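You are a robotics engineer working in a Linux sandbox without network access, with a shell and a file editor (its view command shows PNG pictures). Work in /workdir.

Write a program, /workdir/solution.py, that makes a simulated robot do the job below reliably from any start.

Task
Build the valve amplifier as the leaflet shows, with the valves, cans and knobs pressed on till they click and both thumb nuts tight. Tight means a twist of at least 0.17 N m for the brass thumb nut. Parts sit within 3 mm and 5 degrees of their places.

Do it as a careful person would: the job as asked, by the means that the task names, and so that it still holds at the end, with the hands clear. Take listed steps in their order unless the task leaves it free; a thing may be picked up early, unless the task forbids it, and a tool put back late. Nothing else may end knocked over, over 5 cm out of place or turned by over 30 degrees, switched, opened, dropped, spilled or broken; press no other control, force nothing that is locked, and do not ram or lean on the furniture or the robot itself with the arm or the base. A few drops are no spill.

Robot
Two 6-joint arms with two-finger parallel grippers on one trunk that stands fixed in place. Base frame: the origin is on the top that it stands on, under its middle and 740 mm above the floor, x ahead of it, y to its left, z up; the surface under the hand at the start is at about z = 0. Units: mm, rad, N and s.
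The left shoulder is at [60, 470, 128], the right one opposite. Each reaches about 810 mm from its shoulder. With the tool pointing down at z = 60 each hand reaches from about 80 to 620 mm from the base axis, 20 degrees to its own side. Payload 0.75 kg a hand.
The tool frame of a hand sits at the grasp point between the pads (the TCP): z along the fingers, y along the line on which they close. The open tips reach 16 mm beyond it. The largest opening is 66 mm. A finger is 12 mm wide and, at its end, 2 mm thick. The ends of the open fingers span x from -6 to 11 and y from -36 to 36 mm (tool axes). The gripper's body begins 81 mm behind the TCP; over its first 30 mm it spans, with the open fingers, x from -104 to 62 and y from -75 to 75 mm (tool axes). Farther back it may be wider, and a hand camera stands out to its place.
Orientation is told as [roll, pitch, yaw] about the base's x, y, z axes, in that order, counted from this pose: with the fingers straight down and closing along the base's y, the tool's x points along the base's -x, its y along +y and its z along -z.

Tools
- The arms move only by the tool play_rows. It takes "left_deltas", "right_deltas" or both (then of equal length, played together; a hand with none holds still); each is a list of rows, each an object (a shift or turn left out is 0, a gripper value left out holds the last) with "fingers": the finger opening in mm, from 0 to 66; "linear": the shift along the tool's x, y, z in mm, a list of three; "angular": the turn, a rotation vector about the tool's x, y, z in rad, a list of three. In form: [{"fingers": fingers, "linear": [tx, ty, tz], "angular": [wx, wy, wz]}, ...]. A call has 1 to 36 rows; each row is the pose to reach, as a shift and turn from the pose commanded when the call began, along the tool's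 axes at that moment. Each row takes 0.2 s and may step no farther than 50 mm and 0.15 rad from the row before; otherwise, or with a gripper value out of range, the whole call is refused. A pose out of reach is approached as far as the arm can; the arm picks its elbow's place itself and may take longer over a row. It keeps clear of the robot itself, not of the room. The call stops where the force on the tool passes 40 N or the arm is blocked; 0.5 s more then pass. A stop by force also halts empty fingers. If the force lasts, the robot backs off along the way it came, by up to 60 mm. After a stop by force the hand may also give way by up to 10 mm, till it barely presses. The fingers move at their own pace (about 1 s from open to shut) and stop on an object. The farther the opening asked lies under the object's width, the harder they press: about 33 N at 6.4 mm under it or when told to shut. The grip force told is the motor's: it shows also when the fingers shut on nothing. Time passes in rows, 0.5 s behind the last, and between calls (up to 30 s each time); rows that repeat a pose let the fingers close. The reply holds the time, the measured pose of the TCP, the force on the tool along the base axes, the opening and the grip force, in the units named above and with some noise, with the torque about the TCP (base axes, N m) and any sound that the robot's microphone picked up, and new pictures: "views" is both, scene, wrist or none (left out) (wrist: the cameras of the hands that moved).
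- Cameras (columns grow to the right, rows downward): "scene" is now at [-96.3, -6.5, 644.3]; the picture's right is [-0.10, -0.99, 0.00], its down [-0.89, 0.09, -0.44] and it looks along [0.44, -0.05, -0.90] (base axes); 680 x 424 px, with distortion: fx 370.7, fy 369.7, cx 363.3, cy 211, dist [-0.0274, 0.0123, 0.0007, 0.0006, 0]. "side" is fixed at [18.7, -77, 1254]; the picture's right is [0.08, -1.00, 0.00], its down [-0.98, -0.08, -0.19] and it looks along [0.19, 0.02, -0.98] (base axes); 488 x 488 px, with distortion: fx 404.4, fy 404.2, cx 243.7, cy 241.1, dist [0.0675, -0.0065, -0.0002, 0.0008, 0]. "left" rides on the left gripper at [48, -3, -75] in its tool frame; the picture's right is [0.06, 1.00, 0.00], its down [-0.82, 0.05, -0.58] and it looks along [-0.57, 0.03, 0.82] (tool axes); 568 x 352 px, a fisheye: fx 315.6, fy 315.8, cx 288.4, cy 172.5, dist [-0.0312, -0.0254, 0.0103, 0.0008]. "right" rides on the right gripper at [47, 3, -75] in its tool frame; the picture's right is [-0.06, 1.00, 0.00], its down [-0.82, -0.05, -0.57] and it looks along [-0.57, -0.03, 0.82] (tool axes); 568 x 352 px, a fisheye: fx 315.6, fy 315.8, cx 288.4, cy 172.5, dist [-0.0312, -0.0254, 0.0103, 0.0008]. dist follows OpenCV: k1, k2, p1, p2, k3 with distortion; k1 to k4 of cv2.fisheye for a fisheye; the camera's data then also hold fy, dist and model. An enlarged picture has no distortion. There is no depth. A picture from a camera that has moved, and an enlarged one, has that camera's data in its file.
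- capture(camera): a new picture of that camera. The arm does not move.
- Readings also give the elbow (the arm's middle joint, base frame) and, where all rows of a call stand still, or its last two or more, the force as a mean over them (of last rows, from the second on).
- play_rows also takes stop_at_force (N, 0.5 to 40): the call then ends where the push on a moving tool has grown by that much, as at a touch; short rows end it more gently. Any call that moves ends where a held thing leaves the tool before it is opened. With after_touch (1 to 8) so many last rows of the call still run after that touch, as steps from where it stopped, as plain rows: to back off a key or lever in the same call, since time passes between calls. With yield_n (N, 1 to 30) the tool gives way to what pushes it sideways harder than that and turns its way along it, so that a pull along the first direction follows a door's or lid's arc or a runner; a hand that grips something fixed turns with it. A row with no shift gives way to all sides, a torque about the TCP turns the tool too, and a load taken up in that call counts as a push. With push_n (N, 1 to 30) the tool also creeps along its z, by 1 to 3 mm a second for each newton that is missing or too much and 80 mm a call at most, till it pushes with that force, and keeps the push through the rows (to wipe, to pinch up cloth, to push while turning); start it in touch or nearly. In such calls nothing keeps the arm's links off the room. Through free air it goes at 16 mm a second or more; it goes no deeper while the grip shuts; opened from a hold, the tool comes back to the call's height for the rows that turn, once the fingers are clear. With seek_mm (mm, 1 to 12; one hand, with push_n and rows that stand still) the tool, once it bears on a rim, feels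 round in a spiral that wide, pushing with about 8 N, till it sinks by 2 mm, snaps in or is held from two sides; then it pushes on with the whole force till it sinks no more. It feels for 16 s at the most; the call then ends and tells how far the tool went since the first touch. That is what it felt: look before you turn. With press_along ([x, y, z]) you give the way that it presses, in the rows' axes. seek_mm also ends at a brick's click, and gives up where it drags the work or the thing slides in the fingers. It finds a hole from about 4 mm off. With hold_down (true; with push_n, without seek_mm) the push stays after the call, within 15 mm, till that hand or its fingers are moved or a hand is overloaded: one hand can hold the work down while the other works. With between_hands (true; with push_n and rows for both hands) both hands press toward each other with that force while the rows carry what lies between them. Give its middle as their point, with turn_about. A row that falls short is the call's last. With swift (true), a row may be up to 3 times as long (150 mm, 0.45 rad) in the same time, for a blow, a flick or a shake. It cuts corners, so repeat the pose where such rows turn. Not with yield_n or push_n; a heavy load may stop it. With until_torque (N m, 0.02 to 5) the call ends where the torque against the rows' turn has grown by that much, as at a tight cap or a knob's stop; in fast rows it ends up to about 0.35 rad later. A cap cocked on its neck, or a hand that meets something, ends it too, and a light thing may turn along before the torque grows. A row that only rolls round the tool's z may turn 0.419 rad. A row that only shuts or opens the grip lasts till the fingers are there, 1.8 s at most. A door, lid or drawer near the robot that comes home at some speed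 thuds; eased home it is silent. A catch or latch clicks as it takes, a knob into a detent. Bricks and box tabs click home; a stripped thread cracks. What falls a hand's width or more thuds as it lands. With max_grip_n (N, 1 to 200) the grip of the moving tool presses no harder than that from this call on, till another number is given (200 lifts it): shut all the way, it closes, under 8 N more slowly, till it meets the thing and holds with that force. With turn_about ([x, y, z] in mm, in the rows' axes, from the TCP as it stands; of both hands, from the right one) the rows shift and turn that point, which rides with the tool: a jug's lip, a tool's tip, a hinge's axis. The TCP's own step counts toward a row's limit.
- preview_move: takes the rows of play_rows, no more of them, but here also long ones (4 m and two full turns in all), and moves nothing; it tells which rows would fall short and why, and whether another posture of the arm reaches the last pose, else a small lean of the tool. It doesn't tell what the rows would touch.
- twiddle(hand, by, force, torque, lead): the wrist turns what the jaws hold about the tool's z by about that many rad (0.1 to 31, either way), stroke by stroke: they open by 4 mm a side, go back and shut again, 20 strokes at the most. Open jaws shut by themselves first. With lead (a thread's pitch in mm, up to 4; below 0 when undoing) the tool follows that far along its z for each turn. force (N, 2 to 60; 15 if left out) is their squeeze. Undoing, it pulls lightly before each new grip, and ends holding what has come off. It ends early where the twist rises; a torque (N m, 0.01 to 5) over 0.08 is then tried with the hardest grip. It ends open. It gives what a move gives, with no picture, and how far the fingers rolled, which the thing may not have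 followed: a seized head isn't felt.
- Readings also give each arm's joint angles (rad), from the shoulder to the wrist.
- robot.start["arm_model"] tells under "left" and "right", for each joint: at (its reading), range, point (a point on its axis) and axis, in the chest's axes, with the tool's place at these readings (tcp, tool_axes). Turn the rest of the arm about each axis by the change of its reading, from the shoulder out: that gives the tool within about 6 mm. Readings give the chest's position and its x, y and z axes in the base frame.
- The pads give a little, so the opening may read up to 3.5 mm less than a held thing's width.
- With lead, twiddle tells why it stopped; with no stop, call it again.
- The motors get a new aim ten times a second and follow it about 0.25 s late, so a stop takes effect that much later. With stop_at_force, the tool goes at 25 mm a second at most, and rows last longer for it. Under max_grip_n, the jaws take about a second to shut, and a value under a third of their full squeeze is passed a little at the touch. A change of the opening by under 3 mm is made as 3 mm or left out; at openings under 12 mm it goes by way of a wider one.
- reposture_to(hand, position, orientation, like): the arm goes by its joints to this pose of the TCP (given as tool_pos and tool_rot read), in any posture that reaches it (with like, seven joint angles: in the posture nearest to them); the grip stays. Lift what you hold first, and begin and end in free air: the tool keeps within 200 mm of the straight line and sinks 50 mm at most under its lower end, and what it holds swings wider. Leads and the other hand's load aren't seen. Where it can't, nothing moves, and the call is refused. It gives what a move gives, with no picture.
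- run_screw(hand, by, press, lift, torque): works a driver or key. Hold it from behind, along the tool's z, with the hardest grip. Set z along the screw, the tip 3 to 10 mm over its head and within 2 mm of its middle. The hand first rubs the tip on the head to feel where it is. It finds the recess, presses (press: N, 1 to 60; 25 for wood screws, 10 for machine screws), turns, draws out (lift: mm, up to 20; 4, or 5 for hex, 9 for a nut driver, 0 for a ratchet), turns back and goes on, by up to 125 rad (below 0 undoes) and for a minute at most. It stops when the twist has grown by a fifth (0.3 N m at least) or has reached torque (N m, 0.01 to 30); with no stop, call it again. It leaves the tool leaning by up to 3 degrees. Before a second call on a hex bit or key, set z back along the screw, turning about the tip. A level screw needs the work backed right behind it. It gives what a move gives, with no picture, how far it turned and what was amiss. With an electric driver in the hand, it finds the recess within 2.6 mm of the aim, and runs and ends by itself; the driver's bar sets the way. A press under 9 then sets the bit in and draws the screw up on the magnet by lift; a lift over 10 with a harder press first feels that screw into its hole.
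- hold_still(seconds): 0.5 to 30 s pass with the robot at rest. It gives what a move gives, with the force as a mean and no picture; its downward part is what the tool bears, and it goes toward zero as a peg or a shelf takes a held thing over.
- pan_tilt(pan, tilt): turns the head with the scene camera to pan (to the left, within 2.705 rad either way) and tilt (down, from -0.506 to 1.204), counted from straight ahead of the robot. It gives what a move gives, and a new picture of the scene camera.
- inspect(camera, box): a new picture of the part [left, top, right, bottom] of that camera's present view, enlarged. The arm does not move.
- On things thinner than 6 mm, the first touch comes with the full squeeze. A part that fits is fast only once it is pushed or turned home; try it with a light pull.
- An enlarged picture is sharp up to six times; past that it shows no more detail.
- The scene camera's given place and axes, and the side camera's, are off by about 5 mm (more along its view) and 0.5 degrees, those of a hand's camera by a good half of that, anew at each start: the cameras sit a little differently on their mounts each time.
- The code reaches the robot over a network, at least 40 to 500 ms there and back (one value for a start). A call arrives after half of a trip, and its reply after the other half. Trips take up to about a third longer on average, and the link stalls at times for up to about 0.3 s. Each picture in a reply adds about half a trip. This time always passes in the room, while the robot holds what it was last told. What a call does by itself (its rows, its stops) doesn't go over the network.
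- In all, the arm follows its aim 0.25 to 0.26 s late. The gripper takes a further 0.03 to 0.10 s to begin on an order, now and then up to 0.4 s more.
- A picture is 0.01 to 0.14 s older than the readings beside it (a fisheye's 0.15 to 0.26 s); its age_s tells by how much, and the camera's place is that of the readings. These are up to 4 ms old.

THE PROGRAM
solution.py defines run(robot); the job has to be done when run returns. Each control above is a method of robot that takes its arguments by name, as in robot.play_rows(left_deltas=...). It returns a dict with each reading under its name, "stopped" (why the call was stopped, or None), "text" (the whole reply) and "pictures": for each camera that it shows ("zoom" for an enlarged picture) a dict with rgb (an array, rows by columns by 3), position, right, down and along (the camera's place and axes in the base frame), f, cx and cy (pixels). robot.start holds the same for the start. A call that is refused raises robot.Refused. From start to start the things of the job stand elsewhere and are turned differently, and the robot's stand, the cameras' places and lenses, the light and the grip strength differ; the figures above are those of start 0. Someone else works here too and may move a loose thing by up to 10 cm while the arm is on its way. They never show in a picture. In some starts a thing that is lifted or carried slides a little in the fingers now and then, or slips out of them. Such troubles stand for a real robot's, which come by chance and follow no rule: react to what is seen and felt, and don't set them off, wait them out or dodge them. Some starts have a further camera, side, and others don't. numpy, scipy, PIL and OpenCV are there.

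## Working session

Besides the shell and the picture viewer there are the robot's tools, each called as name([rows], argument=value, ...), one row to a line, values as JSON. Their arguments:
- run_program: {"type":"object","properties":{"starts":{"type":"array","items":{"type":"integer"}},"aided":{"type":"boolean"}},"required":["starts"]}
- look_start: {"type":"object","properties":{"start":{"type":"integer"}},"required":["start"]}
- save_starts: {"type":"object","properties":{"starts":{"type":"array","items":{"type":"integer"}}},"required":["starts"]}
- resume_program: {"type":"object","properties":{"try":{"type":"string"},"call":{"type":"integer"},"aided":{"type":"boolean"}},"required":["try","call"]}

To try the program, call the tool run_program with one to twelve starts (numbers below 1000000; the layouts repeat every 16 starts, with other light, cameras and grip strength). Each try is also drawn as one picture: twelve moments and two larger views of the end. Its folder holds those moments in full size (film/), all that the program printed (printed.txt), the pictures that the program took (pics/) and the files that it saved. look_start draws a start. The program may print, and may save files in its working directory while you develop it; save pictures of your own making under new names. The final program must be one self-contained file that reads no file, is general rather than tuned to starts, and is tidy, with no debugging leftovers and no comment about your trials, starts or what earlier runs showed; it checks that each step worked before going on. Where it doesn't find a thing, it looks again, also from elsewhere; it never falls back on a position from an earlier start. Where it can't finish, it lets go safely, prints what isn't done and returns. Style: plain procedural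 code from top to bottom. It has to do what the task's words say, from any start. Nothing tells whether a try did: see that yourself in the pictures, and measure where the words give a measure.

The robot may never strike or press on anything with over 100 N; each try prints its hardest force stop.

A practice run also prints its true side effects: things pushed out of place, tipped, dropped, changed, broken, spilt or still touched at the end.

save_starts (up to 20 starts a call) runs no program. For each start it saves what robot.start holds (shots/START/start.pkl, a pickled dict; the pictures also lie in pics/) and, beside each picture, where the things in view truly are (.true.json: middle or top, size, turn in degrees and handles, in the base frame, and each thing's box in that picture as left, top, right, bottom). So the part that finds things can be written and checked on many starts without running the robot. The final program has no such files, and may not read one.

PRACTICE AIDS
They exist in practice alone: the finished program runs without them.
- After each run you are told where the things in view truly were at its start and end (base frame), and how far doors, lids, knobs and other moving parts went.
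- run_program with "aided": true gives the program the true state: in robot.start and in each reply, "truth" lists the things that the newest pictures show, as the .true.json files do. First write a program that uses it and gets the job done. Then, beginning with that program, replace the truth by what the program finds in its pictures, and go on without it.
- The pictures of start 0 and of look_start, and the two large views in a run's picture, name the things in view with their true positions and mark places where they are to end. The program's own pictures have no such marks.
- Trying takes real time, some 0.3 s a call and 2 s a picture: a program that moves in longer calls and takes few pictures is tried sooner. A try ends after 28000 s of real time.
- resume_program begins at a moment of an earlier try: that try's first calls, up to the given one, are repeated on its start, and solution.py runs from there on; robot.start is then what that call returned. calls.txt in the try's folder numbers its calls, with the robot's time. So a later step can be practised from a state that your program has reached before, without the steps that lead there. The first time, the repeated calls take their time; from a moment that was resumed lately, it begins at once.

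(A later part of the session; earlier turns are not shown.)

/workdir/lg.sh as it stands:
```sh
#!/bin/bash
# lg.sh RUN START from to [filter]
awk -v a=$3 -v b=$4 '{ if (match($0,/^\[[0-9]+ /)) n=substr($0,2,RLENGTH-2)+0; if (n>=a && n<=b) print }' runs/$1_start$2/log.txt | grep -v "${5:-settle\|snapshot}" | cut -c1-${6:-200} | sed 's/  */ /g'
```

```bash
cd /workdir && grep -h "'push_n': 28" runs/024_*/acts.txt | sed 's/.* t=/t=/; s/stops so far.*//' | cut -c1-130 | head -40;  grep -h -B1 "pushed 28" runs/024_start[0-4]/log.txt | grep pushed | sed 's/{[^}]*}//; s/  */ /g' | cut -c1-110 | head -50
```

```text
t=361.6 p=[259.2, -223.0, 132.4] F=[-2.8, -6.8, 29.0] w=29.6 g=33.2 stop=None heard: snap
t=483.0 p=[307.0, -217.7, 102.8] F=[-5.7, -8.3, 28.2] w=28.1 g=33.3 stop=None heard: snap
t=597.8 p=[203.9, -221.1, 102.6] F=[-4.7, -5.5, 30.1] w=28.5 g=33.1 stop=None heard: snap
t=719.1 p=[341.4, -146.1, 123.2] F=[-5.9, -4.8, 28.9] w=28.1 g=33.2 stop=None heard: snap
t=847.5 p=[165.7, -150.0, 122.7] F=[-2.8, -9.1, 26.2] w=28.5 g=32.6 stop=None heard: snap
t=965.5 p=[280.9, -148.7, 106.0] F=[-3.9, -6.7, 27.5] w=26.3 g=32.7 stop=None heard: snap
t=1085.5 p=[226.8, -149.1, 103.0] F=[-2.6, -6.5, 28.5] w=26.6 g=32.9 stop=None heard: snap
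t=1886.1 p=[299.3, -79.7, 61.0] F=[-6.8, -8.2, 32.3] w=25.2 g=32.9 stop=None heard: snap
t=1949.1 p=[199.5, -83.0, 61.1] F=[-6.3, -9.1, 35.8] w=25.5 g=33.1 stop=None 
t=413.8 p=[388.8, -156.7, 111.6] F=[0.2, 1.2, 3.9] w=28.9 g=33.0 stop=None 
t=549.2 p=[375.4, -93.2, 100.8] F=[-5.1, -4.6, 23.6] w=28.5 g=32.9 stop=None heard: snap
t=690.3 p=[375.5, -197.0, 99.3] F=[-11.0, -9.1, 24.7] w=28.5 g=32.9 stop=None heard: snap
t=810.5 p=[305.7, -59.8, 126.1] F=[-3.9, -6.2, 29.6] w=28.5 g=33.4 stop=None heard: snap
t=878.9 p=[305.4, -234.3, 122.6] F=[-3.9, -5.0, 28.3] w=28.5 g=32.8 stop=None heard: snap
t=997.1 p=[305.0, -116.5, 106.0] F=[-6.4, -6.6, 28.6] w=26.6 g=33.3 stop=None heard: snap
t=1105.2 p=[299.9, -170.8, 111.0] F=[-8.1, -1.1, 27.6] w=26.6 g=33.5 stop=None 
t=2125.9 p=[240.6, -97.2, 64.5] F=[-4.5, -11.6, 29.7] w=25.5 g=33.0 stop=None heard: snap
t=2181.3 p=[240.3, -196.9, 62.1] F=[1.0, 1.8, 4.9] w=25.8 g=32.5 stop=stopped in row 9 (right hand): the force on the tool passed 
t=386.8 p=[390.8, -112.2, 133.2] F=[-2.3, -4.2, 30.7] w=29.4 g=29.6 stop=None heard: snap
t=511.6 p=[393.7, -62.8, 101.3] F=[-4.2, -5.7, 28.0] w=28.5 g=29.6 stop=None heard: snap
t=712.5 p=[390.6, -163.1, 99.7] F=[-2.5, -3.6, 25.9] w=28.5 g=28.8 stop=None heard: snap
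t=837.4 p=[328.4, -24.4, 124.3] F=[-2.7, -6.6, 30.4] w=28.5 g=29.2 stop=None heard: snap
t=1084.1 p=[319.1, -198.2, 124.0] F=[-2.6, -5.2, 29.7] w=28.5 g=29.0 stop=None heard: snap
t=1218.9 p=[324.1, -82.1, 105.2] F=[-5.9, -7.3, 30.1] w=26.9 g=29.1 stop=None heard: snap
t=1487.0 p=[322.5, -143.6, 102.4] F=[-5.5, -6.4, 29.6] w=26.9 g=29.1 stop=None heard: snap
t=312.1 p=[194.8, -236.5, 136.2] F=[-3.4, -11.0, 36.3] w=29.4 g=32.6 stop=None 
t=414.4 p=[246.4, -235.0, 102.7] F=[-4.4, -9.7, 27.1] w=28.5 g=33.0 stop=None heard: snap
t=518.6 p=[138.7, -234.9, 105.1] F=[-3.2, -12.2, 27.0] w=28.4 g=33.2 stop=None heard: snap
t=626.5 p=[281.6, -164.4, 128.3] F=[-5.9, -5.1, 27.6] w=28.4 g=32.6 stop=None heard: snap
t=739.2 p=[103.3, -165.2, 128.0] F=[-1.5, -7.6, 29.5] w=28.3 g=32.7 stop=None heard: snap
t=847.6 p=[221.8, -164.6, 107.0] F=[-2.8, -8.4, 30.6] w=26.5 g=32.7 stop=None heard: snap
t=968.2 p=[162.0, -165.2, 110.2] F=[-5.5, -12.6, 32.4] w=26.4 g=32.6 stop=None heard: snap
t=1728.2 p=[242.6, -99.1, 64.0] F=[-6.0, -14.0, 30.5] w=25.2 g=33.0 stop=None heard: snap
t=1786.2 p=[140.5, -97.0, 64.4] F=[-3.7, -15.0, 35.1] w=25.1 g=33.1 stop=None heard: snap
t=387.2 p=[273.2, -114.6, 131.8] F=[-4.5, 7.8, 28.4] w=29.0 g=32.6 stop=None 
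t=362.7 p=[373.6, -94.9, 135.9] F=[-4.8, -7.8, 29.4] w=29.1 g=33.3 stop=None heard: snap
t=475.6 p=[374.8, -40.6, 102.7] F=[-3.0, -3.2, 24.6] w=28.5 g=33.3 stop=None heard: snap
t=636.3 p=[376.2, -144.2, 98.9] F=[-5.0, -6.0, 23.8] w=28.2 g=32.6 stop=None heard: snap
t=741.7 p=[304.6, -6.9, 128.3] F=[-5.3, -9.6, 29.2] w=28.2 g=32.9 stop=None heard: snap
t=890.7 p=[305.7, -182.7, 121.0] F=[-3.1, -6.6, 28.0] w=28.2 g=33.4 stop=None heard: snap
[184 359s] pushed 8 0.00 [-0.26 0.35 0.48] None [0.2, -1.1, 0.8] 29.20 0
[185 362s] pushed 28 0.00 [-0.07 0.92 -1.11] None [-2.8, -6.8, 29.0] 29.60 1
[244 480s] pushed 8 0.00 [-0.33 -0.39 0.25] None [1.0, -0.4, 8.7] 28.50 0
[245 483s] pushed 28 0.00 [-0.19 1.12 -3.31] None [-5.7, -8.3, 28.2] 28.10 1
[303 595s] pushed 8 0.00 [-0.34 -0.54 0.61] None [0.3, 0.5, 7.9] 28.50 0
[304 598s] pushed 28 0.00 [-1.02 0.64 -3.22] None [-4.7, -5.5, 30.1] 28.50 1
[365 716s] pushed 8 0.00 [-0.41 -0.11 1.26] None [-1.4, -0.5, 6.3] 28.10 0
[366 719s] pushed 28 0.00 [-1.48 1.3 0.03] None [-5.9, -4.8, 28.9] 28.10 1
[426 845s] pushed 8 0.00 [-2.16 -0.85 -1.42] stopped in row 8 ( [-0.4, -2.7, 8.3] 28.50 0
[427 848s] pushed 28 0.00 [-3.41 -0.52 -2.34] None [-2.8, -9.1, 26.2] 28.50 1
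[486 963s] pushed 8 0.00 [ 0.08 -0.19 0.7 ] None [1.2, 0.3, 9.4] 26.30 0
[487 966s] pushed 28 0.00 [-0.09 0.33 -0.41] None [-3.9, -6.7, 27.5] 26.30 1
[546 1083s] pushed 8 0.00 [ 0.36 -0.26 0.08] None [-0.4, -1.5, 3.5] 26.60 0
[547 1086s] pushed 28 0.00 [-0.35 1.65 -1.47] None [-2.6, -6.5, 28.5] 26.60 1
[946 1883s] pushed 8 0.00 [-0. 0.87 1.8 ] None [-1.6, -1.5, 15.7] 26.60 0
[947 1886s] pushed 28 0.00 [ 2.25 0.83 -2.73] None [-6.8, -8.2, 32.3] 25.20 1
[983 1946s] pushed 8 0.00 [0.24 0.6 0.67] None [-2.2, -1.1, 17.8] 26.60 1
[984 1949s] pushed 28 0.00 [ 2.13 0.51 -2.98] None [-6.3, -9.1, 35.8] 25.50 1
[201 411s] pushed 8 0.00 [ 6.28 3.87 -1.23] stopped in row 8 ( [0.9, 0.8, 3.2] 29.30 0
[202 414s] pushed 28 0.00 [ 4.39 6.56 -27.86] None [0.2, 1.2, 3.9] 28.90 0
[269 546s] pushed 8 0.00 [ 0.02 -1.19 0.89] None [-0.5, -2.9, 6.6] 28.50 0
[270 549s] pushed 28 0.00 [-0.59 -4.86 -7.56] None [-5.1, -4.6, 23.6] 28.50 1
[329 688s] pushed 8 0.00 [-0.37 -1.41 -1.96] stopped in row 8 ( [0.3, -1.5, 6.2] 28.10 0
[330 690s] pushed 28 0.00 [-0.74 -3.3 -7.55] None [-11.0, -9.1, 24.7] 28.50 1
[391 808s] pushed 8 0.00 [-0.48 0.88 -0.42] None [-3.1, -3.5, 4.3] 28.10 0
[392 810s] pushed 28 0.00 [-2.29 3.31 -2.24] None [-3.9, -6.2, 29.6] 28.50 1
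[428 876s] pushed 8 0.00 [-0.59 0.34 -0.76] None [-0.8, -0.8, 4.4] 28.10 0
[429 879s] pushed 28 0.00 [-1.85 1.17 -2.3 ] None [-3.9, -5.0, 28.3] 28.50 1
[488 994s] pushed 8 0.00 [-0.51 0.38 0.23] None [-2.6, -1.5, 7.3] 26.60 0
[489 997s] pushed 28 0.00 [-1.01 -0.09 -1.24] None [-6.4, -6.6, 28.6] 26.60 1
[545 1102s] pushed 8 0.00 [-0.53 -1.9 5.81] None [-4.0, 0.5, 14.8] 26.60 0
[546 1105s] pushed 28 0.00 [-1.42 -7.47 3.12] None [-8.1, -1.1, 27.6] 26.60 0
[1036 2123s] pushed 8 0.00 [0.04 0.51 2.78] None [0.8, -0.3, 10.0] 26.20 0
[1037 2126s] pushed 28 0.00 [ 1.06 0.49 -1.16] None [-4.5, -11.6, 29.7] 25.50 1
[1071 2179s] pushed 8 0.00 [-0.71 0.24 0.19] None [-2.7, -5.2, 9.0] 26.20 0
[1072 2181s] pushed 28 0.00 [-0.53 0.12 -5.04] stopped in row 9 ( [1.0, 1.8, 4.9] 25.80 1
[184 384s] pushed 8 0.00 [-0.21 -0. 1.29] None [0.0, -1.6, 8.4] 29.40 0
[185 387s] pushed 28 0.00 [ 2.36 -2.72 -0.44] None [-2.3, -4.2, 30.7] 29.40 1
[242 509s] pushed 8 0.00 [ 0.51 -0.74 1.69] None [2.2, 0.3, 9.1] 28.20 0
[243 512s] pushed 28 0.00 [-1.37 -2.58 -2.74] None [-4.2, -5.7, 28.0] 28.50 1
[337 710s] pushed 8 0.00 [-0.28 -1.34 0.14] None [-1.5, -2.7, 4.9] 28.50 0
[338 712s] pushed 28 0.00 [-0.91 -4.41 -6.51] None [-2.5, -3.6, 25.9] 28.50 1
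[396 834s] pushed 8 0.00 [-0.09 -0.59 1.24] None [0.2, -1.5, 7.7] 28.20 0
[397 837s] pushed 28 0.00 [-2.01 1.3 -0.3 ] None [-2.7, -6.6, 30.4] 28.50 1
[502 1081s] pushed 8 0.00 [-0.33 -0.09 0.8 ] None [-0.8, -2.7, 5.3] 28.50 0
[503 1084s] pushed 28 0.00 [-1.75 -1.29 -0.83] None [-2.6, -5.2, 29.7] 28.50 1
[562 1216s] pushed 8 0.00 [ 0.15 -0.25 1.59] None [-0.3, -0.1, 6.0] 26.60 0
[563 1219s] pushed 28 0.00 [-0.08 -1.3 -0.06] None [-5.9, -7.3, 30.1] 26.90 1
[682 1484s] pushed 8 0.00 [-0.1 1.86 0.37] stopped in row 8 ( [-1.0, -1.3, 6.5] 26.60 0
[683 1487s] pushed 28 0.00 [-1.33 -1.95 -0.72] None [-5.5, -6.4, 29.6] 26.90 1
```

```bash
cd /workdir && for s in 0 2 3 4 5 6 7; do grep -h "held left\|TROUBLE.*has slid\|right sees\|set down" runs/028_start$s/log.txt | grep -B1 -A1 "has slid" | grep -v "^--" | sed 's/  */ /g; s/TROUBLE.*/SLID/; s/\[0\.[0-9]*, .*//' | cut -c1-90 | tr '\n' '|' | sed 's/|\(\[[0-9]* [0-9]*s\] SLID\)/ SLID/g' | tr '|' '\n'; done | head -70
```

```text
[609 1298s] held left [0.35 0.53] [-0.61 0.69 1.2 0. -0. 0. ]  SLID
[626 1331s] held left [0.38 0.55] [-0.1 0.72 0.39 0. -0. -0. ]  SLID
[640 1354s] set down left [165. 210. 15.48] [1. 0. 0.] 67.00 [-0.01 -0. -1. ]
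[1145 2512s] held left [0.37 0.53] [ 0.76 1.71 0.96 -0. 0.01 -0. ]  SLID
[1162 2551s] held left [0.43 0.51] [ 0.35 -0.56 -0.26 0. -0.01 -0. ]  SLID
[1174 2574s] set down left [180. 220. 14.5] [-1. 0. 0.] 67.00 [-0.02 -0. -1. ]
[1209 2652s] held left [0.43 0.45] [-0.24 0.4 1.04 -0. -0. -0. ]  SLID
[1226 2684s] held left [0.37 0.45] [ 0.25 0.04 0.42 -0. 0.01 -0. ]  SLID
[1240 2706s] set down left [165. 115. 14.46] [-1. 0. 0.] 67.00 [-0.01 -0. -1. ]
[1275 2776s] held left [0.43 0.46] [ 0.19 0.5 0.51 -0. 0.01 0. ]  SLID
[1292 2810s] held left [0.43 0.45] [-0.33 -0.76 0.64 -0. -0. -0. ]  SLID
[1304 2830s] set down left [195. 70. 14.46] [-1. 0. 0.] 67.00 [-0.01 -0. -1. ]
[1340 2912s] held left [0.39 0.51] [ 0.28 -0.17 0.85 -0. 0.01 0. ]  SLID
[1357 2951s] held left [0.39 0.48] [ 0.39 0.28 -0.41 -0. -0. -0. ]  SLID
[1371 2976s] set down left [320. 30. 14.46] [-1. 0. 0.] 67.00 [-0.01 -0. -1. ]
[620 1434s] held left [0.35 0.59] [ 0.97 -0.35 -0.35 0. 0.01 0. ]  SLID
[637 1469s] held left [0.35 0.51] [-0.26 0.18 -0.34 0. 0.01 0.01]  SLID
[651 1495s] set down left [160. 15. 14.47] [1. 0. 0.] 67.00 [ 0.02 0. -1. ]
[756 1724s] held left [0.34 0.48] [ 1.47 -0.1 -0.44 0. 0.01 0. ]  SLID
[772 1761s] held left [0.34 0.43] [-0.18 -0.66 0.4 0. 0.01 0. ]  SLID
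[786 1788s] set down left [165. 190. 14.47] [1. 0. 0.] 67.00 [ 0.01 0. -1. ]
[722 1527s] held left [0.37 0.51] [-1.76 0.84 -0.84 0. 0.01 0.01]  SLID
[739 1560s] held left [0.38 0.55] [ 0.23 0.41 -0.18 0. -0. 0. ]  SLID
[753 1584s] set down left [180. 185. 15.43] [1. 0. 0.] 67.00 [ 0. 0. -1.]
[789 1663s] held left [0.37 0.56] [-0.18 -0.66 0.86 0. 0.02 -0. ]  SLID
[805 1695s] held left [0.44 0.48] [-0.23 0.02 -0.09 0. -0. -0. ] 
[203 405s] held left [0.52 0.31] [ 1.52 -1.12 0.05 -0. -0. 0.01]  SLID
[220 436s] held left [0.53 0.27] [-0.67 -0.24 0.07 -0. 0.01 0. ] 
[630 1343s] held left [0.3 0.46] [ 1.54 0.5 -0.21 -0. 0.01 0. ]  SLID
[647 1379s] held left [0.38 0.43] [ 0.17 0.32 -0.38 0. 0. 0. ] 
[814 1772s] held left [0.39 0.47] [ 0.15 1.68 0.36 -0. -0.03 -0.01]  SLID
[830 1805s] held left [0.33 0.54] [ 0.5 -0.4 0.14 0. 0. 0. ]  SLID
[844 1831s] set down left [175. 180. 15.48] [1. 0. 0.] 67.00 [-0.03 -0. -1. ]
[880 1913s] held left [0.3 0.55] [ 1.09 -0.73 -0.53 0. 0. -0. ]  SLID
[894 1946s] held left [0.37 0.45] [ 0.19 0.34 0.06 -0. 0. -0. ]  SLID
[907 1968s] set down left [180. 180. 15.43] [1. 0. 0.] 67.00 [-0. 0. -1.]
[1086 2370s] held left [0.33 0.41] [ 1.29 0.28 -0.44 -0. 0.03 0. ]  SLID
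[1103 2407s] held left [0.35 0.49] [ 0.42 -0.32 -0.32 0. -0. -0. ]  SLID
[1117 2432s] set down left [180. 170. 14.5] [1. 0. 0.] 67.00 [ 0.03 0. -1. ]
[1154 2516s] held left [0.36 0.49] [ 1.07 -0.2 -0.41 0. 0.02 -0. ]  SLID
[1171 2551s] held left [0.41 0.48] [ 0.16 0.29 0.38 -0. 0.04 0. ]  SLID
[1185 2581s] set down left [180. 155. 14.44] [1. 0. 0.] 67.00 [ 0.05 -0. -1. ]
[1222 2672s] held left [0.43 0.55] [-0.83 0.01 -0.82 -0. -0. 0.01]  SLID
[1237 2707s] held left [0.42 0.46] [-0.78 -0.81 1.18 0. 0.01 0. ] 
[1305 2868s] held left [0.36 0.43] [ 1.15 -0.81 -0.28 -0. 0.02 -0. ]  SLID
[1322 2908s] held left [0.38 0.37] [-0.39 0.49 -0.49 -0. 0.01 -0. ]  SLID
[1336 2930s] set down left [160. 175. 14.49] [1. 0. 0.] 67.00 [ 0.03 -0. -1. ]
[168 298s] held left [0.38 0.43] [ 0.16 -1.98 -0.08 -0. -0. -0.01]  SLID
[183 329s] held left [0.33 0.44] [-1.08 -0.41 1.68 0. 0.09 0.01]  SLID
[197 351s] set down left [155. -50. 15.93] [1. 0. 0.] 47.67 [ 0.08 0. -1. ]
[227 425s] held left [0.36 0.39] [-0.78 -0.23 -0.64 0. -0. 0. ]  SLID
[244 460s] held left [0.33 0.46] [0.8 0.44 0.29 0. 0. 0.01]  SLID
[258 480s] set down left [155. -50. 15.99] [1. 0. 0.] 47.67 [-0. -0. -1.]
[299 562s] held left [0.19 0.5 ] [-0.56 -0.34 0.66 -0. 0.01 -0. ]  SLID
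[316 595s] held left [0.21 0.58] [-0.2 -0.15 -0.28 0. 0. 0. ]  SLID
[332 624s] set down left [150. -50. 15.97] [-0. -1. 0.] 39.63 [-0. -0.49 -0.87]
[368 695s] held left [0.31 0.46] [-0.22 -0.58 -0.01 0. 0.01 -0.01]  SLID
[385 726s] held left [0.36 0.55] [-0.2 -0.51 -0.4 0. -0. -0. ] 
[853 1634s] held left [0.3 0.52] [-1.45 -1.64 0.39 -0. -0.03 -0. ]  SLID
[870 1666s] held left [0.31 0.53] [ 0.49 0.04 -0.32 0. 0. 0. ] 
[1012 1937s] held left [0.31 0.39] [ 0.32 1.2 -0.62 0. 0.02 0.01]  SLID
[1029 1970s] held left [0.27 0.48] [ 0.1 0.19 0.07 0. -0. 0. ]  SLID
[1043 1992s] set down left [190. 210. 14.45] [1. 0. 0.] 67.00 [ 0.03 0. -1. ]
[1164 2222s] held left [0.35 0.5 ] [-0.74 -1.36 -0.64 0. 0.03 0. ]  SLID
[1181 2253s] held left [0.32 0.43] [-0.35 0.14 -0.06 0. 0. 0. ]  SLID
[1195 2276s] set down left [165. 135. 14.47] [1. 0. 0.] 67.00 [ 0.03 0. -1. ]
[1232 2351s] held left [0.44 0.4 ] [ 1.97 1.22 -0.02 -0. -0.02 -0. ]  SLID
[1249 2386s] held left [0.42 0.41] [ 0.21 0.17 0.8 -0. -0.01 -0. ]  SLID
[1263 2410s] set down left [165. 160. 14.49] [-1. 0. 0.] 67.00 [-0.02 0. -1. ]
[197 411s] held left [0.43 0.43] [-0.06 -2.59 0.05 0. 0.01 -0.01]  SLID
```

```bash
cd /workdir && ./lg.sh 028 4 62 100 "snapshot\|PRINT" 170 | head -24; ./lg.sh 028 4 280 410 "snapshot\|PRINT\|settle\|survey" 170 | grep -v "^\[3[0-7]"; awk '$1>=74 && $1<=77 || $1>=398 && $1<=408' runs/028_start4/acts.txt | cut -c1-330
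```

```text
[63 91s] leaflet 0.89 [ 544. -104.] -0.00
[63 91s] survey [('output tr', [204, -478, 25], 0.67), ('output tr', [473, -398, 25], 0.63), ('rectifier', [201, 8, 16], 0.56), ('capacitor', [571, 181, 15], 0.58), ('cap
[63 91s] ===== 0 output transformer
[63 91s] travel right [ 218.84 -478.86 141.42] level 0.00 lack 0 [54. 54.]
[66 126s] travel right [ 243.25 -555.03 104.48] level 0.00 lack 0 [54. 22.04]
[69 132s] examined output transformer 0.59 5 [ 204.37 -476.52 25.44] [0.47 1.62 0.44] [ 0.01 -0.01 -1. ]
[71 132s] grip right to move it 20.78 lean 2.35 0.78 room -6.66 -6.66 -6.66 cost 48.68 reach 0.60 829
[71 132s] travel right [ 244.41 -477.14 67.92] level 90.00 lack 0 [22.04 -5.22]
[73 139s] settle right [ 4.91 -0.97 4.63] [ 1.35 21.35 10.12 4.39 -0.69 -16.86]
[74 141s] settle right [ 4.8 -0.37 4.02] [ 1.78 21.59 8.35 0.99 2.93 -12.79]
[75 143s] settle right [2.81 1.88 4.82] [-6.12 23.75 4.71 -3.56 -2.52 -4.32]
[76 145s] TROUBLE the hand met something on its way 
[79 148s] travel right [ 234.56 -472.24 303.16] level 0.00 lack 0 [31.67 54. ]
[89 151s] survey [('output tr', [204, -478, 25], 0.67), ('output tr', [473, -398, 25], 0.62), ('rectifier', [200, 8, 16], 0.56), ('capacitor', [571, 181, 15], 0.58), ('ca
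[89 151s] travel right [ 218.51 -479.64 141.46] level 0.00 lack 0 [54. 54.]
[92 186s] travel right [ 231.82 -411.59 117.56] level 0.00 lack 0 [54. 25.72]
[95 192s] examined output transformer 0.59 5 [ 204.72 -476.27 25.94] [0.83 1.88 0.94] [-0.01 0. 1. ]
[95 192s] travel right [ 475.77 -412.55 141.42] level 0.00 lack 0 [25.72 54. ]
[98 199s] travel right [ 461.36 -482.82 105.13] level 0.00 lack 0 [54. 24.65]
[280 571s] travel left [310.29 302.96 128.19] level 0.00 lack 0 [54. 54.]
[283 575s] travel left [353.49 263.27 105.38] level 0.00 lack 0 [54. 32.2]
[286 581s] examined capacitor can 0.44 5 [296.69 309.86 15.61] [-4.24 1.97 0.61] [ 0.66 0.75 -0.01]
[288 581s] grip left to hand it over 27.99 lean 1.37 0.29 room 54.00 -1.16 16.30 cost 4.11 reach 0.37 984
[288 581s] travel left [291.8 313.12 78.03] level 0.00 lack 0 [32.2 11.85]
[292 591s] last look 0.56 [-0.46 0.47 -1.11]
[295 597s] reached [ 0.63 5.42 -38.26] False
[295 597s] TROUBLE the fingers met something before they were round the capacitor can 
[298 601s] travel left [227.23 466.17 304.94] level 0.00 lack 0 [ 2.62 54. ]
[380 762s] travel right [ 260.05 -254.14 189.62] level 0.00 lack 0 [22.81 42.77]
[383 765s] travel right [ 302.79 -298.28 159.28] level 0.00 lack 0 [42.3 40.46]
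[386 771s] examined capacitor can 0.54 5 [ 249.72 -243.34 81.87] [ 0.28 0.28 -0.13] [0. 0.01 1. ]
[386 771s] seat capacitor can [-0.2 0.02 -0.13] [-0. -0.01 1. ] 0.11
[386 771s] seat capacitor can [-0.2 0.02 -0.13] [-0. -0.01 1. ] 0.11
[386 771s] ===== 4 capacitor can
[386 771s] travel right [ 234.56 -472.24 303.16] level 0.00 lack 0 [40.46 54. ]
[387 779s] travel left [304.97 304.08 127.42] level 0.00 lack 0 [54. 54.]
[390 783s] travel left [340.17 254.98 103.59] level 0.00 lack 0 [54. 26.37]
[393 791s] examined capacitor can 0.46 5 [296.48 309.78 14.04] [ 0.01 -0.2 -0.17] [ 0.66 0.75 -0.01]
[395 791s] grip left to hand it over 27.99 lean 1.37 0.29 room 31.40 -1.12 22.13 cost 4.14 reach 0.37 981
[395 791s] travel left [291.87 313.25 76.43] level 115.00 lack 0 [26.37 10.25]
[401 804s] last look 0.53 [ 0.71 -0.14 1.08]
[405 816s] reached [ -1.64 0.01 -35.25] False
[405 816s] TROUBLE the fingers met something before they were round the capacitor can 
[407 818s] TROUBLE the robot refused a call: it found no way there; nothing moved 
[409 820s] TROUBLE the robot refused a call: it found no way there; nothing moved 
74 play_rows {'right_deltas': 6} t=140.8 p=[243.6, -470.7, 62.2] F=[-2.7, -2.1, 34.9] w=66.0 g=0.1 stop=None 
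75 play_rows {'right_deltas': 6} t=142.7 p=[241.6, -468.4, 63.0] F=[-2.0, -0.6, 39.7] w=66.0 g=0.1 stop=None 
76 play_rows {'right_deltas': 6} t=144.9 p=[241.9, -470.3, 62.8] F=[-0.8, 0.6, 8.8] w=66.0 g=0.0 stop=stopped in row 6 (right hand): the force on the tool passed its limit at 41 stops so far: 1, the hardest at 41 N
77 play_rows {'right_deltas': 1, 'fingers': 66.0} t=145.7 p=[242.0, -470.3, 62.9] F=[-1.9, 0.1, 4.9] w=66.0 g=0.0 stop=None stops so far: 1, the hardest at 41 N
398 play_rows {'left_deltas': 6} t=800.1 p=[296.7, 319.0, 67.9] F=[0.0, 0.2, 1.9] w=66.0 g=0.2 stop=None stops so far: 1, the hardest at 41 N
399 play_rows {'left_deltas': 6} t=802.0 p=[296.3, 320.8, 67.4] F=[0.4, -0.9, 2.3] w=66.0 g=0.1 stop=None stops so far: 1, the hardest at 41 N
400 play_rows {'left_deltas': 6} t=803.9 p=[295.5, 319.5, 67.6] F=[0.2, -0.3, 2.1] w=66.0 g=0.2 stop=None stops so far: 1, the hardest at 41 N
401 inspect {'camera': 'left', 'box': [166, 0, 403, 196]}
402 play_rows {'left_deltas': 1, 'fingers': 38.0} t=805.6 p=[295.2, 320.0, 67.1] F=[-0.3, -0.6, 1.4] w=38.0 g=0.0 stop=None stops so far: 1, the hardest at 41 N
403 play_rows {'left_deltas': 36} t=813.4 p=[280.2, 331.4, 48.6] F=[1.5, -1.1, 0.5] w=38.0 g=0.1 stop=None stops so far: 1, the hardest at 41 N
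404 play_rows {'left_deltas': 18} t=815.1 p=[279.4, 331.6, 48.3] F=[1.1, -0.2, 0.4] w=38.0 g=0.0 stop=None left hand out of reach, approached as far as the arm can: row 5 (row 5: the arm would meet the robot's body; short by 0.0 mm and 0.105 rad) | stops so far: 1, the hardest at 41 N
405 play_rows {'left_deltas': 18, 'stop_at_force': 12} t=815.9 p=[279.3, 331.6, 48.2] F=[0.6, -0.1, 1.4] w=38.0 g=0.1 stop=None left hand out of reach, approached as far as the arm can: row 1 (row 1: the arm would meet the robot's body; short by 3.0 mm and 0.105 rad) | stops so far: 1, the hardest at 41 N
406 play_rows {'left_deltas': 1, 'fingers': 50.0} t=817.0 p=[279.0, 331.6, 48.0] F=[0.5, 0.3, 1.5] w=50.0 g=0.1 stop=None stops so far: 1, the hardest at 41 N
407 play_rows {'left_deltas': 5} t=817.8 p=[277.4, 332.7, 46.6] F=[1.0, -1.6, -1.0] w=50.0 g=0.0 stop=None left hand out of reach, approached as far as the arm can: row 1 (row 1: the arm would meet the robot's body; short by 14.0 mm and 0.017 rad) | stops so far: 1, the hardest at 41 N
408 play_rows {'left_deltas': 1, 'fingers': 62.0} t=819.0 p=[277.1, 332.2, 46.6] F=[3.2, 0.4, -0.5] w=62.0 g=0.1 stop=None stops so far: 1, the hardest at 41 N
```

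```bash
cd /workdir && ./lg.sh 028 5 100 130 "snapshot\|PRINT\|survey" 170; awk '$1>=113 && $1<=126' runs/028_start5/acts.txt | cut -c1-300; ./lg.sh 028 5 220 250 "snapshot\|PRINT\|survey" 170; ./lg.sh 028 5 1835 1855 "snapshot\|PRINT\|survey" 170
```

```text
[100 209s] examined output transformer 0.61 5 [ 629.81 -393.36 27.06] [-2.31 0.48 2.06] [0. 0. 1.]
[102 209s] grip right to fit it 42.00 lean 0.13 0.13 room 9.98 9.98 14.38 cost 2.60 reach 0.15 8
[102 209s] travel right [ 632.92 -405.27 104.55] level 215.00 lack 4.56 [48.86 17.12]
[104 222s] settle right [-1.53 1.9 2.28] [ -0.01 5.01 -2.93 -10.26 -5.13 3.42]
[105 224s] settle right [-1.63 -0.54 -0.82] [ 0.63 8.16 -18.45 0.33 6.18 -1.45]
[106 226s] settle right [-0.4 -1.01 -0.73] [ 2.38 -0.81 -1.14 -1.96 -1.56 3.49]
[107 228s] settle right [ 1.03 0.31 -0.7 ] [-0.93 -9.37 15.8 1.45 -6.45 -1.84]
[108 228s] last look 0.59 [ 0.09 -0.03 -0.05]
[111 235s] reached [-1.29 -2.5 10.65] True
[112 236s] reached [-0.96 -1.45 8.46] True
[113 238s] reached [-0.01 -0.65 6.82] True
[114 239s] closed right 45.80 [-5.78 0.65 35.56]
[115 241s] turn 15.80 -7.21 0.35 [ 1.17 0.77 0.86 -0. 1.62 -0.37]
[115 241s] travel right [277.08 12.93 111.02] level 240.00 lack 1.35 [10.79 28. ]
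[116 244s] TROUBLE the hand was stopped on its way 
[116 244s] turn 15.80 -7.21 0.35 [ 1.17 0.77 0.86 -0. 1.62 -0.37]
[117 245s] travel right [277.08 12.93 111.02] level 240.00 lack 1.24 [12.68 28. ]
[118 248s] TROUBLE the hand was stopped on its way 
[122 248s] set down right [ 375. -250. 25.] [0. 0. 1.] 56.99 [-0.11 -0.07 -0.99]
[123 253s] travel right [ 379.33 -253.15 92.65] level 215.00 lack 1.87 [21.65 13.89]
[124 256s] TROUBLE the hand was stopped on its way 
[128 256s] set down right [ 375. -250. 25.] [0. 0. 1.] 56.99 [-0.11 -0.07 -0.99]
[129 261s] travel right [ 379.33 -253.15 92.65] level 215.00 lack 1.08 [23.93 13.89]
113 play_rows {'right_deltas': 2, 'stop_at_force': 12} t=237.5 p=[624.1, -389.9, 36.8] F=[-5.2, -0.7, -1.8] w=63.7 g=0.0 stop=None 
114 play_rows {'right_deltas': 1, 'fingers': 0.0} t=239.2 p=[624.4, -389.7, 37.6] F=[3.9, 0.4, 0.5] w=45.8 g=33.1 stop=None 
115 play_rows {'right_deltas': 5} t=241.1 p=[623.9, -388.6, 86.3] F=[-7.3, -0.3, -5.6] w=45.8 g=33.2 stop=None 
116 play_rows {'right_deltas': 32} t=244.2 p=[623.6, -388.7, 90.7] F=[-0.7, 1.3, -3.3] w=45.8 g=32.9 stop=stopped in row 4 (right hand): the arm was blocked; the commanded pose is n stops so far: 1
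117 reposture_to {'hand': 'right'} t=245.3 p=[622.6, -387.2, 91.2] F=[-7.3, -0.6, -5.9] w=45.8 g=32.9 stop=None stops so far: 1
118 play_rows {'right_deltas': 32} t=248.4 p=[625.4, -386.2, 123.9] F=[4.7, 0.8, -2.6] w=45.8 g=32.5 stop=stopped in row 6 (right hand): the arm was blocked; the commanded pose is n stops so far: 2
119 inspect {'camera': 'scene', 'box': [96, 67, 378, 237]}
120 inspect {'camera': 'scene', 'box': [96, 232, 378, 402]}
121 inspect {'camera': 'scene', 'box': [373, 67, 655, 237]}
122 inspect {'camera': 'scene', 'box': [373, 232, 655, 402]}
123 reposture_to {'hand': 'right'} t=253.3 p=[625.4, -385.8, 117.2] F=[6.5, 0.2, -1.8] w=45.8 g=33.1 stop=None stops so far: 2
124 play_rows {'right_deltas': 23} t=256.3 p=[621.9, -384.6, 118.3] F=[-8.2, -1.7, -5.2] w=45.8 g=32.7 stop=stopped in row 5 (right hand): the arm was blocked; the commanded pose is n stops so far: 3
125 inspect {'camera': 'scene', 'box': [96, 67, 378, 237]}
126 inspect {'camera': 'scene', 'box': [96, 232, 378, 402]}
[220 498s] reached [-0.11 -0.48 1.08] True
[221 500s] closed right 45.80 [-0.22 0.36 40.02]
[222 502s] turn 0.50 -10.62 0.50 [ 1.15 0.67 1.03 0.05 1.44 -0.39]
[222 502s] travel right [277.17 14. 115.02] level 140.00 lack 0 [ 5.27 -21.72]
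[225 507s] held right [0.48 0.46] [ 0.01 -0.08 -0.49 -0.01 0.02 -0. ] [0.47, 0.47, 0.47, 0.49, 0.47]
[226 511s] settle right [ 5.15 -0.69 31.04] [ 9.46 48.75 17.18 1.41 -14.19 8.88]
[227 513s] settle right [ 5.15 0.71 28.86] [ 6.43 47.51 11.84 6.54 -2.14 -0.31]
[228 515s] settle right [ 4.95 1.47 25.63] [ 6.37 45.16 5.08 4.04 8.17 -1.6 ]
[229 517s] settle right [ 3.78 0.55 23.85] [ 4.76 46.08 -2.2 4.76 9.4 0.92]
[230 519s] lowered [-2.52 4.06 36.96] stopped in row 2 ( [0.1, 1.1, -0.4]
[231 521s] pushed [] [-2.95 4.13 36.96] None [-0.4, -0.3, 2.0] 45.80 0
[232 538s] pushed ['seek_mm'] [-3.44 6.25 36.57] None [-0.4, -4.0, 8.4] 45.80 0
[234 542s] TROUBLE the output transformer does not go into its seat 
[234 542s] turn 0.43 -11.65 0.52 [ 1.15 0.65 1.07 0.05 1.4 -0.39]
[235 543s] travel right [277.1 14.01 114.53] level 0.00 lack 0 [-17.28 -21.72]
[238 545s] held right [0.46 0.45] [ 1.86 -0.41 -14.62 0. 0.01 -0. ] [0.16, 0.45, 0.45, 0.45, 0.34]
[238 545s] turn 0.37 -11.51 0.50 [ 1.15 0.67 1.09 0.06 1.36 -0.38]
[238 545s] travel right [276.76 16.13 99.94] level 0.00 lack 0 [ -9.51 -21.72]
[241 548s] held right [0.39 0.41] [ 0.55 0.37 -6.68 0. 0. -0. ] [0.33, 0.4, 0.4, 0.38, 0.37]
[241 548s] turn -0.33 -11.65 0.50 [ 1.15 0.67 1.1 0.06 1.34 -0.38]
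[241 548s] travel right [277.16 16.8 93.28] level 0.00 lack 0 [-15.24 -21.72]
[244 552s] held right [0.49 0.33] [ 0.16 0.13 -0.57 0. 0.02 0. ] [0.41, 0.41, 0.41, 0.38, 0.41]
[245 556s] TROUBLE the hand met something on its way 
[249 556s] set down right [ 470. -450. 25.] [0. 0. 1.] 59.15 [-0.04 0.02 -1. ]
[250 560s] travel right [ 471.1 -452.87 74.77] level 140.00 lack 0 [-5.5 14.36]
[1836 4115s] examined knob 0.59 5 [143.26 -53.77 57.82] [0.11 0.07 1.32] [0.01 0.01 1. ]
[1836 4115s] seat knob [0.01 0.04 1.32] [-0.01 0.01 1. ] 1.00
[1836 4115s] seat knob [0.01 0.04 1.32] [-0.01 0.01 1. ] 1.00
[1836 4115s] ===== 17 knob
[1836 4115s] travel right [ 208.19 -497. 118.31] level 215.00 lack 0 [53.3 34.62]
[1839 4126s] travel right [ 270.03 -504.39 92.44] level 0.00 lack 0 [34.62 15.55]
[1842 4134s] examined knob 0.58 5 [ 200.13 -485.96 10.57] [-0.29 1.04 1.57] [-0.01 -0. 1. ]
[1845 4134s] grip right to fit it 19.00 lean 0.13 0.12 room 5.11 3.45 4.20 cost 2.60 reach 0.22 696
[1845 4134s] travel right [ 208.45 -488.3 71.49] level 0.00 lack 0 [15.55 12.58]
[1847 4143s] settle right [0.72 0.45 2.21] [-3.01 6.86 4.7 -0.47 -7.03 -1.69]
[1848 4146s] settle right [-0.07 -0.12 0.13] [-0.85 6.9 -3.25 1.39 3.23 -0.1 ]
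[1849 4146s] last look 0.61 [-0.16 0.05 -0.25]
[1852 4151s] reached [ 0.89 -1.11 -10.3 ] False
[1852 4151s] TROUBLE the fingers met something before they were round the knob 
[1855 4155s] travel right [ 237.5 -477.05 303.81] level 0.00 lack 0 [17.46 54. ]
```

```bash
cd /workdir && for n in 646 723 1073 1438 1482 1695 2018; do echo "--- $n"; awk -v n=$n '$1>=n-3 && $1<=n' runs/028_start6/acts.txt | grep -v inspect | sed 's/play_rows//; s/_deltas//; s/the commanded.*//' | cut -c1-170;  ./lg.sh 028 6 $((n-14)) $n "snapshot\|PRINT\|survey\|settle\|travel" 150 | tail -4; done
```

```text
--- 646
643  {'left': 5, 'stop_at_force': 12} t=1213.5 p=[196.5, 120.1, 26.0] F=[0.2, -0.5, 1.6] w=47.1 g=0.1 stop=None 
644  {'left': 1, 'fingers': 0.0} t=1214.6 p=[196.5, 120.8, 24.2] F=[-0.2, 0.3, 4.0] w=29.4 g=32.8 stop=None 
645  {'left': 5} t=1216.2 p=[195.9, 121.6, 68.4] F=[1.2, 0.3, -2.1] w=23.2 g=0.0 stop=None 
646  {'left': 23} t=1217.7 p=[196.2, 121.0, 69.8] F=[0.6, 0.4, -2.1] w=0.0 g=23.0 stop=stopped in row 1 (left hand): the held thing left the tool; 
[644 1215s] closed left 29.40 [-21.06 0.62 8.28]
[645 1216s] TROUBLE the left hand does not hold the power valve as it should 
[645 1216s] meeting 609 [337.84 141.59 106.4 ] [-0.38 -0.74 -0.56] [ 0.38 0.43 -0.82] gap 21.25 room 33.25 0.55 1.33
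[646 1218s] TROUBLE the power valve slipped out of the left hand 
--- 723
721  {'right': 6} t=1370.2 p=[304.4, -8.9, 145.0] F=[-2.7, -5.8, -2.6] w=28.2 g=32.3 stop=None 
722  {'right': 6} t=1372.0 p=[306.3, -6.1, 151.7] F=[0.9, 0.4, 1.0] w=28.2 g=32.9 stop=None 
723  {'right': 6} t=1373.7 p=[305.8, -7.4, 148.6] F=[-0.9, -1.9, -0.2] w=0.0 g=25.7 stop=stopped in row 6 (right hand): the held thing left the tool; 
[717 1364s] held right [0.44 0.55] [-1.11 2.31 2.67 0. 0.05 -0. ] [0.5, 0.49, 0.49, 0.49, 0.49]
[717 1364s] turn 27.02 9.61 0.55 [ 1.09 0.57 1.07 -0.02 1.44 1.08]
[720 1367s] held right [0.44 0.55] [-0.19 -0.12 0.29 0. 0. -0. ] [0.5, 0.5, 0.5, 0.5, 0.5]
[723 1374s] TROUBLE the power valve slipped out of the right hand 
--- 1073
1070  {'left': 2} t=2043.7 p=[169.9, 211.7, 63.6] F=[1.5, -4.2, 0.1] w=45.0 g=0.1 stop=None 
1071  {'left': 5, 'stop_at_force': 12} t=2046.2 p=[168.1, 208.2, 25.7] F=[0.3, -0.5, 2.7] w=45.0 g=0.1 stop=None 
1072  {'left': 1, 'fingers': 0.0} t=2047.4 p=[167.0, 208.2, 25.5] F=[-0.5, 0.3, 4.7] w=27.3 g=32.5 stop=None 
1073  {'left': 5} t=2049.1 p=[168.6, 208.9, 70.8] F=[0.2, -0.2, -2.3] w=0.0 g=25.4 stop=stopped in row 5 (left hand): the held thing left the tool; 
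[1068 2041s] last look 0.46 [-0.2 0.17 -0.06]
[1071 2046s] reached [ 1.34 -0.78 -0.85] True
[1072 2047s] closed left 27.30 [18.51 0.9 10.72]
[1073 2049s] TROUBLE the input valve slipped out of the left hand 
--- 1438
1435  {'right': 2} t=2748.8 p=[298.3, -421.6, 97.8] F=[-0.2, -0.8, 2.6] w=56.1 g=0.0 stop=None 
1436  {'right': 5, 'stop_at_force': 12} t=2751.0 p=[298.5, -421.1, 61.1] F=[0.1, 1.4, 2.2] w=56.1 g=0.2 stop=None 
1437  {'right': 1, 'fingers': 0.0} t=2752.7 p=[298.0, -421.4, 58.9] F=[-0.1, -0.3, 4.4] w=38.1 g=32.6 stop=None 
1438  {'right': 5} t=2754.1 p=[299.5, -421.3, 105.6] F=[-0.2, 0.1, -2.3] w=1.9 g=0.1 stop=stopped in row 5 (right hand): the held thing left the tool; 
[1433 2746s] last look 0.68 [-0.04 0.04 -0.02]
[1436 2751s] reached [ 0.14 -1.32 -0.57] True
[1437 2753s] closed right 38.10 [ 0.87 1.59 58.41]
[1438 2754s] TROUBLE the valve shield slipped out of the right hand 
--- 1482
1479  {'right': 2} t=2828.4 p=[300.4, -420.6, 97.8] F=[-0.7, -0.7, 1.1] w=55.5 g=0.2 stop=None 
1480  {'right': 5, 'stop_at_force': 12} t=2830.6 p=[299.9, -420.5, 60.6] F=[0.2, -0.1, 2.6] w=55.5 g=0.0 stop=None 
1481  {'right': 1, 'fingers': 0.0} t=2832.3 p=[299.6, -420.5, 59.8] F=[-1.6, -0.5, 3.8] w=38.8 g=32.7 stop=None 
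1482  {'right': 5} t=2833.9 p=[299.9, -420.7, 106.6] F=[0.2, 1.0, -3.6] w=13.6 g=0.1 stop=stopped in row 5 (right hand): the held thing left the tool; 
[1477 2826s] last look 0.67 [-0.01 0.11 -0.09]
[1480 2831s] reached [-0.23 1.28 -0.12] True
[1481 2832s] closed right 38.80 [-0.21 -1.59 59.34]
[1482 2834s] TROUBLE the valve shield slipped out of the right hand 
--- 1695
1694  {'right': 36} t=3254.3 p=[301.1, -350.1, 100.4] F=[0.6, -0.7, 1.7] w=38.1 g=32.6 stop=None 
1695  {'right': 2} t=3255.5 p=[300.7, -350.6, 81.6] F=[-1.2, -1.1, 1.4] w=17.1 g=0.0 stop=stopped in row 2 (right hand): the held thing left the tool; 
[1687 3241s] reached [-0.35 1.74 -0.43] True
[1688 3242s] closed right 38.10 [-25.74 -2.12 29.22]
[1693 3244s] set down right [ 305. -340. 19.99] [-0. -1. 0.] 22.00 [ 0. 0.59 -0.81]
[1695 3256s] TROUBLE the valve shield slipped out of the right hand 
--- 2018
2015  {'right': 2} t=3893.6 p=[560.9, -412.2, 57.0] F=[1.5, 0.2, 1.9] w=40.0 g=0.0 stop=None 
2016  {'right': 5, 'stop_at_force': 12} t=3895.8 p=[560.4, -411.5, 20.7] F=[-1.0, 0.4, 4.0] w=40.0 g=0.1 stop=None 
2017  {'right': 1, 'fingers': 0.0} t=3896.8 p=[560.2, -411.6, 20.1] F=[-4.6, -0.5, 3.3] w=23.2 g=33.4 stop=None 
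2018  {'right': 5} t=3898.2 p=[559.7, -411.5, 56.4] F=[0.2, 0.0, -2.7] w=0.0 g=26.0 stop=stopped in row 5 (right hand): the held thing left the tool; 
[2013 3891s] last look 0.53 [-0. 0.12 -0.14]
[2016 3896s] reached [ 0.27 -0.45 -0.86] True
[2017 3897s] closed right 23.20 [-0.46 0.6 19.28]
[2018 3898s] TROUBLE the thumb nut slipped out of the right hand 
```

```bash
cd /workdir && ./lg.sh 028 7 1035 1130 "snapshot\|PRINT\|settle\|travel" 230 | head -30; awk '$1>=1052 && $1<=1063' runs/028_start7/acts.txt | grep -v inspect | sed 's/play_rows//; s/_deltas//; s/the commanded.*//' | cut -c1-170; ls runs/028_start7/seen | grep "^10[5-9].*jpg" | tr '\n' ' '
```

```text
[1040 2292s] examined valve guard 0.85 5 [465.39 -94.76 17.69] [-4.88 0.04 4.17] [-0. 0. 1.]
[1042 2292s] grip right to fit it 10.00 lean 0.22 0.22 room 5.29 5.29 5.36 cost 4.43 reach 0.31 355
[1048 2310s] last look 0.75 [-0.06 0.16 0.21]
[1051 2317s] reached [-0.01 -0.04 -2.13] True
[1052 2318s] closed right 54.80 [ 1.3 -1.73 10.14]
[1053 2320s] turn 9.40 -10.40 0.30 [ 1.08 0.36 1.51 -0.22 1.32 2.68]
[1056 2329s] held right [0.65 0.69] [ 0.71 0.75 0.79 -0.01 -0.01 0. ] [0.67, 0.67, 0.67, 0.67, 0.23]
[1059 2342s] lowered [-0.84 0.63 12.05] stopped in row 5 ( [-5.8, -3.3, 1.8]
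[1060 2344s] TROUBLE the right hand does not hold the valve guard as it should 
[1060 2344s] turn 9.04 -9.00 0.31 [ 1.07 0.35 1.51 -0.2 1.32 2.67]
[1062 2348s] TROUBLE the valve guard slipped out of the right hand 
[1075 2356s] survey [('thumb nut', [370, -351, 2], 0.68), ('thumb nut', [429, -315, 2], 0.33), ('knob', [291, -323, 9], 0.58), ('knob', [197, -328, 9], 0.56)]
[1078 2374s] search [ 308.99 -102.86 45. ] 0 [([309.0, -162.0, 83.0], 0.28), ([333.0, -8.0, 83.0], 0.26)]
[1084 2412s] examined valve guard 0.22 17 [ 302.27 -107.4 125.39] [-6.57 54.47 42.42] [ 0.14 -0.21 0.97]
[1091 2461s] examined valve guard 0.20 17 [338.97 -19.81 158.72] [ 5.74 -11.6 75.75] [ 0.02 -0.25 0.97]
[1095 2501s] search [ 240. -140. 0.] 0 []
[1098 2535s] search [ 380. -140. 45.] 0 [([307.0, -100.0, 98.0], 0.28)]
[1104 2575s] examined valve guard 0.24 17 [ 316.96 -107.78 160.23] [10.34 -8.26 61.74] [0.06 0.25 0.97]
[1108 2614s] search [240. 0. 45.] 0 []
[1111 2648s] search [380. 0. 45.] 0 []
[1115 2688s] search [ 240. -280. 0.] 0 []
[1118 2721s] search [ 380. -280. 0.] 0 []
[1121 2756s] search [ 308.99 -102.86 45. ] 0.50 [([334.0, -156.0, 83.0], 0.28)]
[1127 2795s] examined valve guard 0.21 17 [ 324.12 -212.48 126.11] [ -9.63 -56.08 43.15] [-0.04 0.25 0.97]
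[1130 2825s] search [ 100. -140. 0.] 0 []
1052  {'right': 1, 'fingers': 0.0} t=2318.5 p=[463.6, -95.5, 26.0] F=[-3.4, -3.1, 3.5] w=54.8 g=32.7 stop=None 
1053  {'right': 5} t=2320.3 p=[462.0, -97.8, 57.1] F=[0.6, 0.2, -5.0] w=54.8 g=32.5 stop=None 
1054  {'right': 32} t=2328.7 p=[305.8, -99.3, 160.4] F=[1.4, 2.5, 0.2] w=54.8 g=32.6 stop=None 
1057  {'right': 6} t=2337.2 p=[304.1, -100.9, 154.7] F=[0.8, 1.2, 1.4] w=54.2 g=31.1 stop=None 
1058  {'right': 6} t=2339.3 p=[304.8, -100.5, 154.1] F=[1.4, 0.7, 0.6] w=54.2 g=31.0 stop=None 
1059  {'right': 6, 'stop_at_force': 10} t=2342.0 p=[304.4, -101.8, 119.4] F=[-5.8, -3.3, 1.8] w=37.7 g=28.5 stop=stopped in row 5 (right hand): the force on the tool chan
1060  {'right': 8, 'push_n': 8, 'press_along': [0.12735867872616255, -0.17605140341013395, 0.9761074071588888]} t=2344.4 p=[303.9, -101.8, 120.0] F=[-5.6, -3.4, 5.0] w=36
1061 reposture_to {'hand': 'right'} t=2345.5 p=[303.8, -101.7, 120.0] F=[-4.7, -3.5, 6.1] w=36.0 g=29.1 stop=None 
1062  {'right': 5} t=2347.9 p=[305.6, -102.3, 165.9] F=[-0.3, -1.8, -0.5] w=0.0 g=23.1 stop=stopped in row 5 (right hand): the held thing left the tool; 
1063  {'right': 1, 'fingers': 12.0} t=2349.2 p=[305.6, -102.2, 166.1] F=[-1.3, -2.4, -0.7] w=11.9 g=0.1 stop=None 
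1056_held0.jpg 1056_held1.jpg 1078_search0.jpg 1084_examine0.jpg 1084_examine1.jpg 1091_examine0.jpg 1091_examine1.jpg 1095_search0.jpg 1098_search0.jpg 
```

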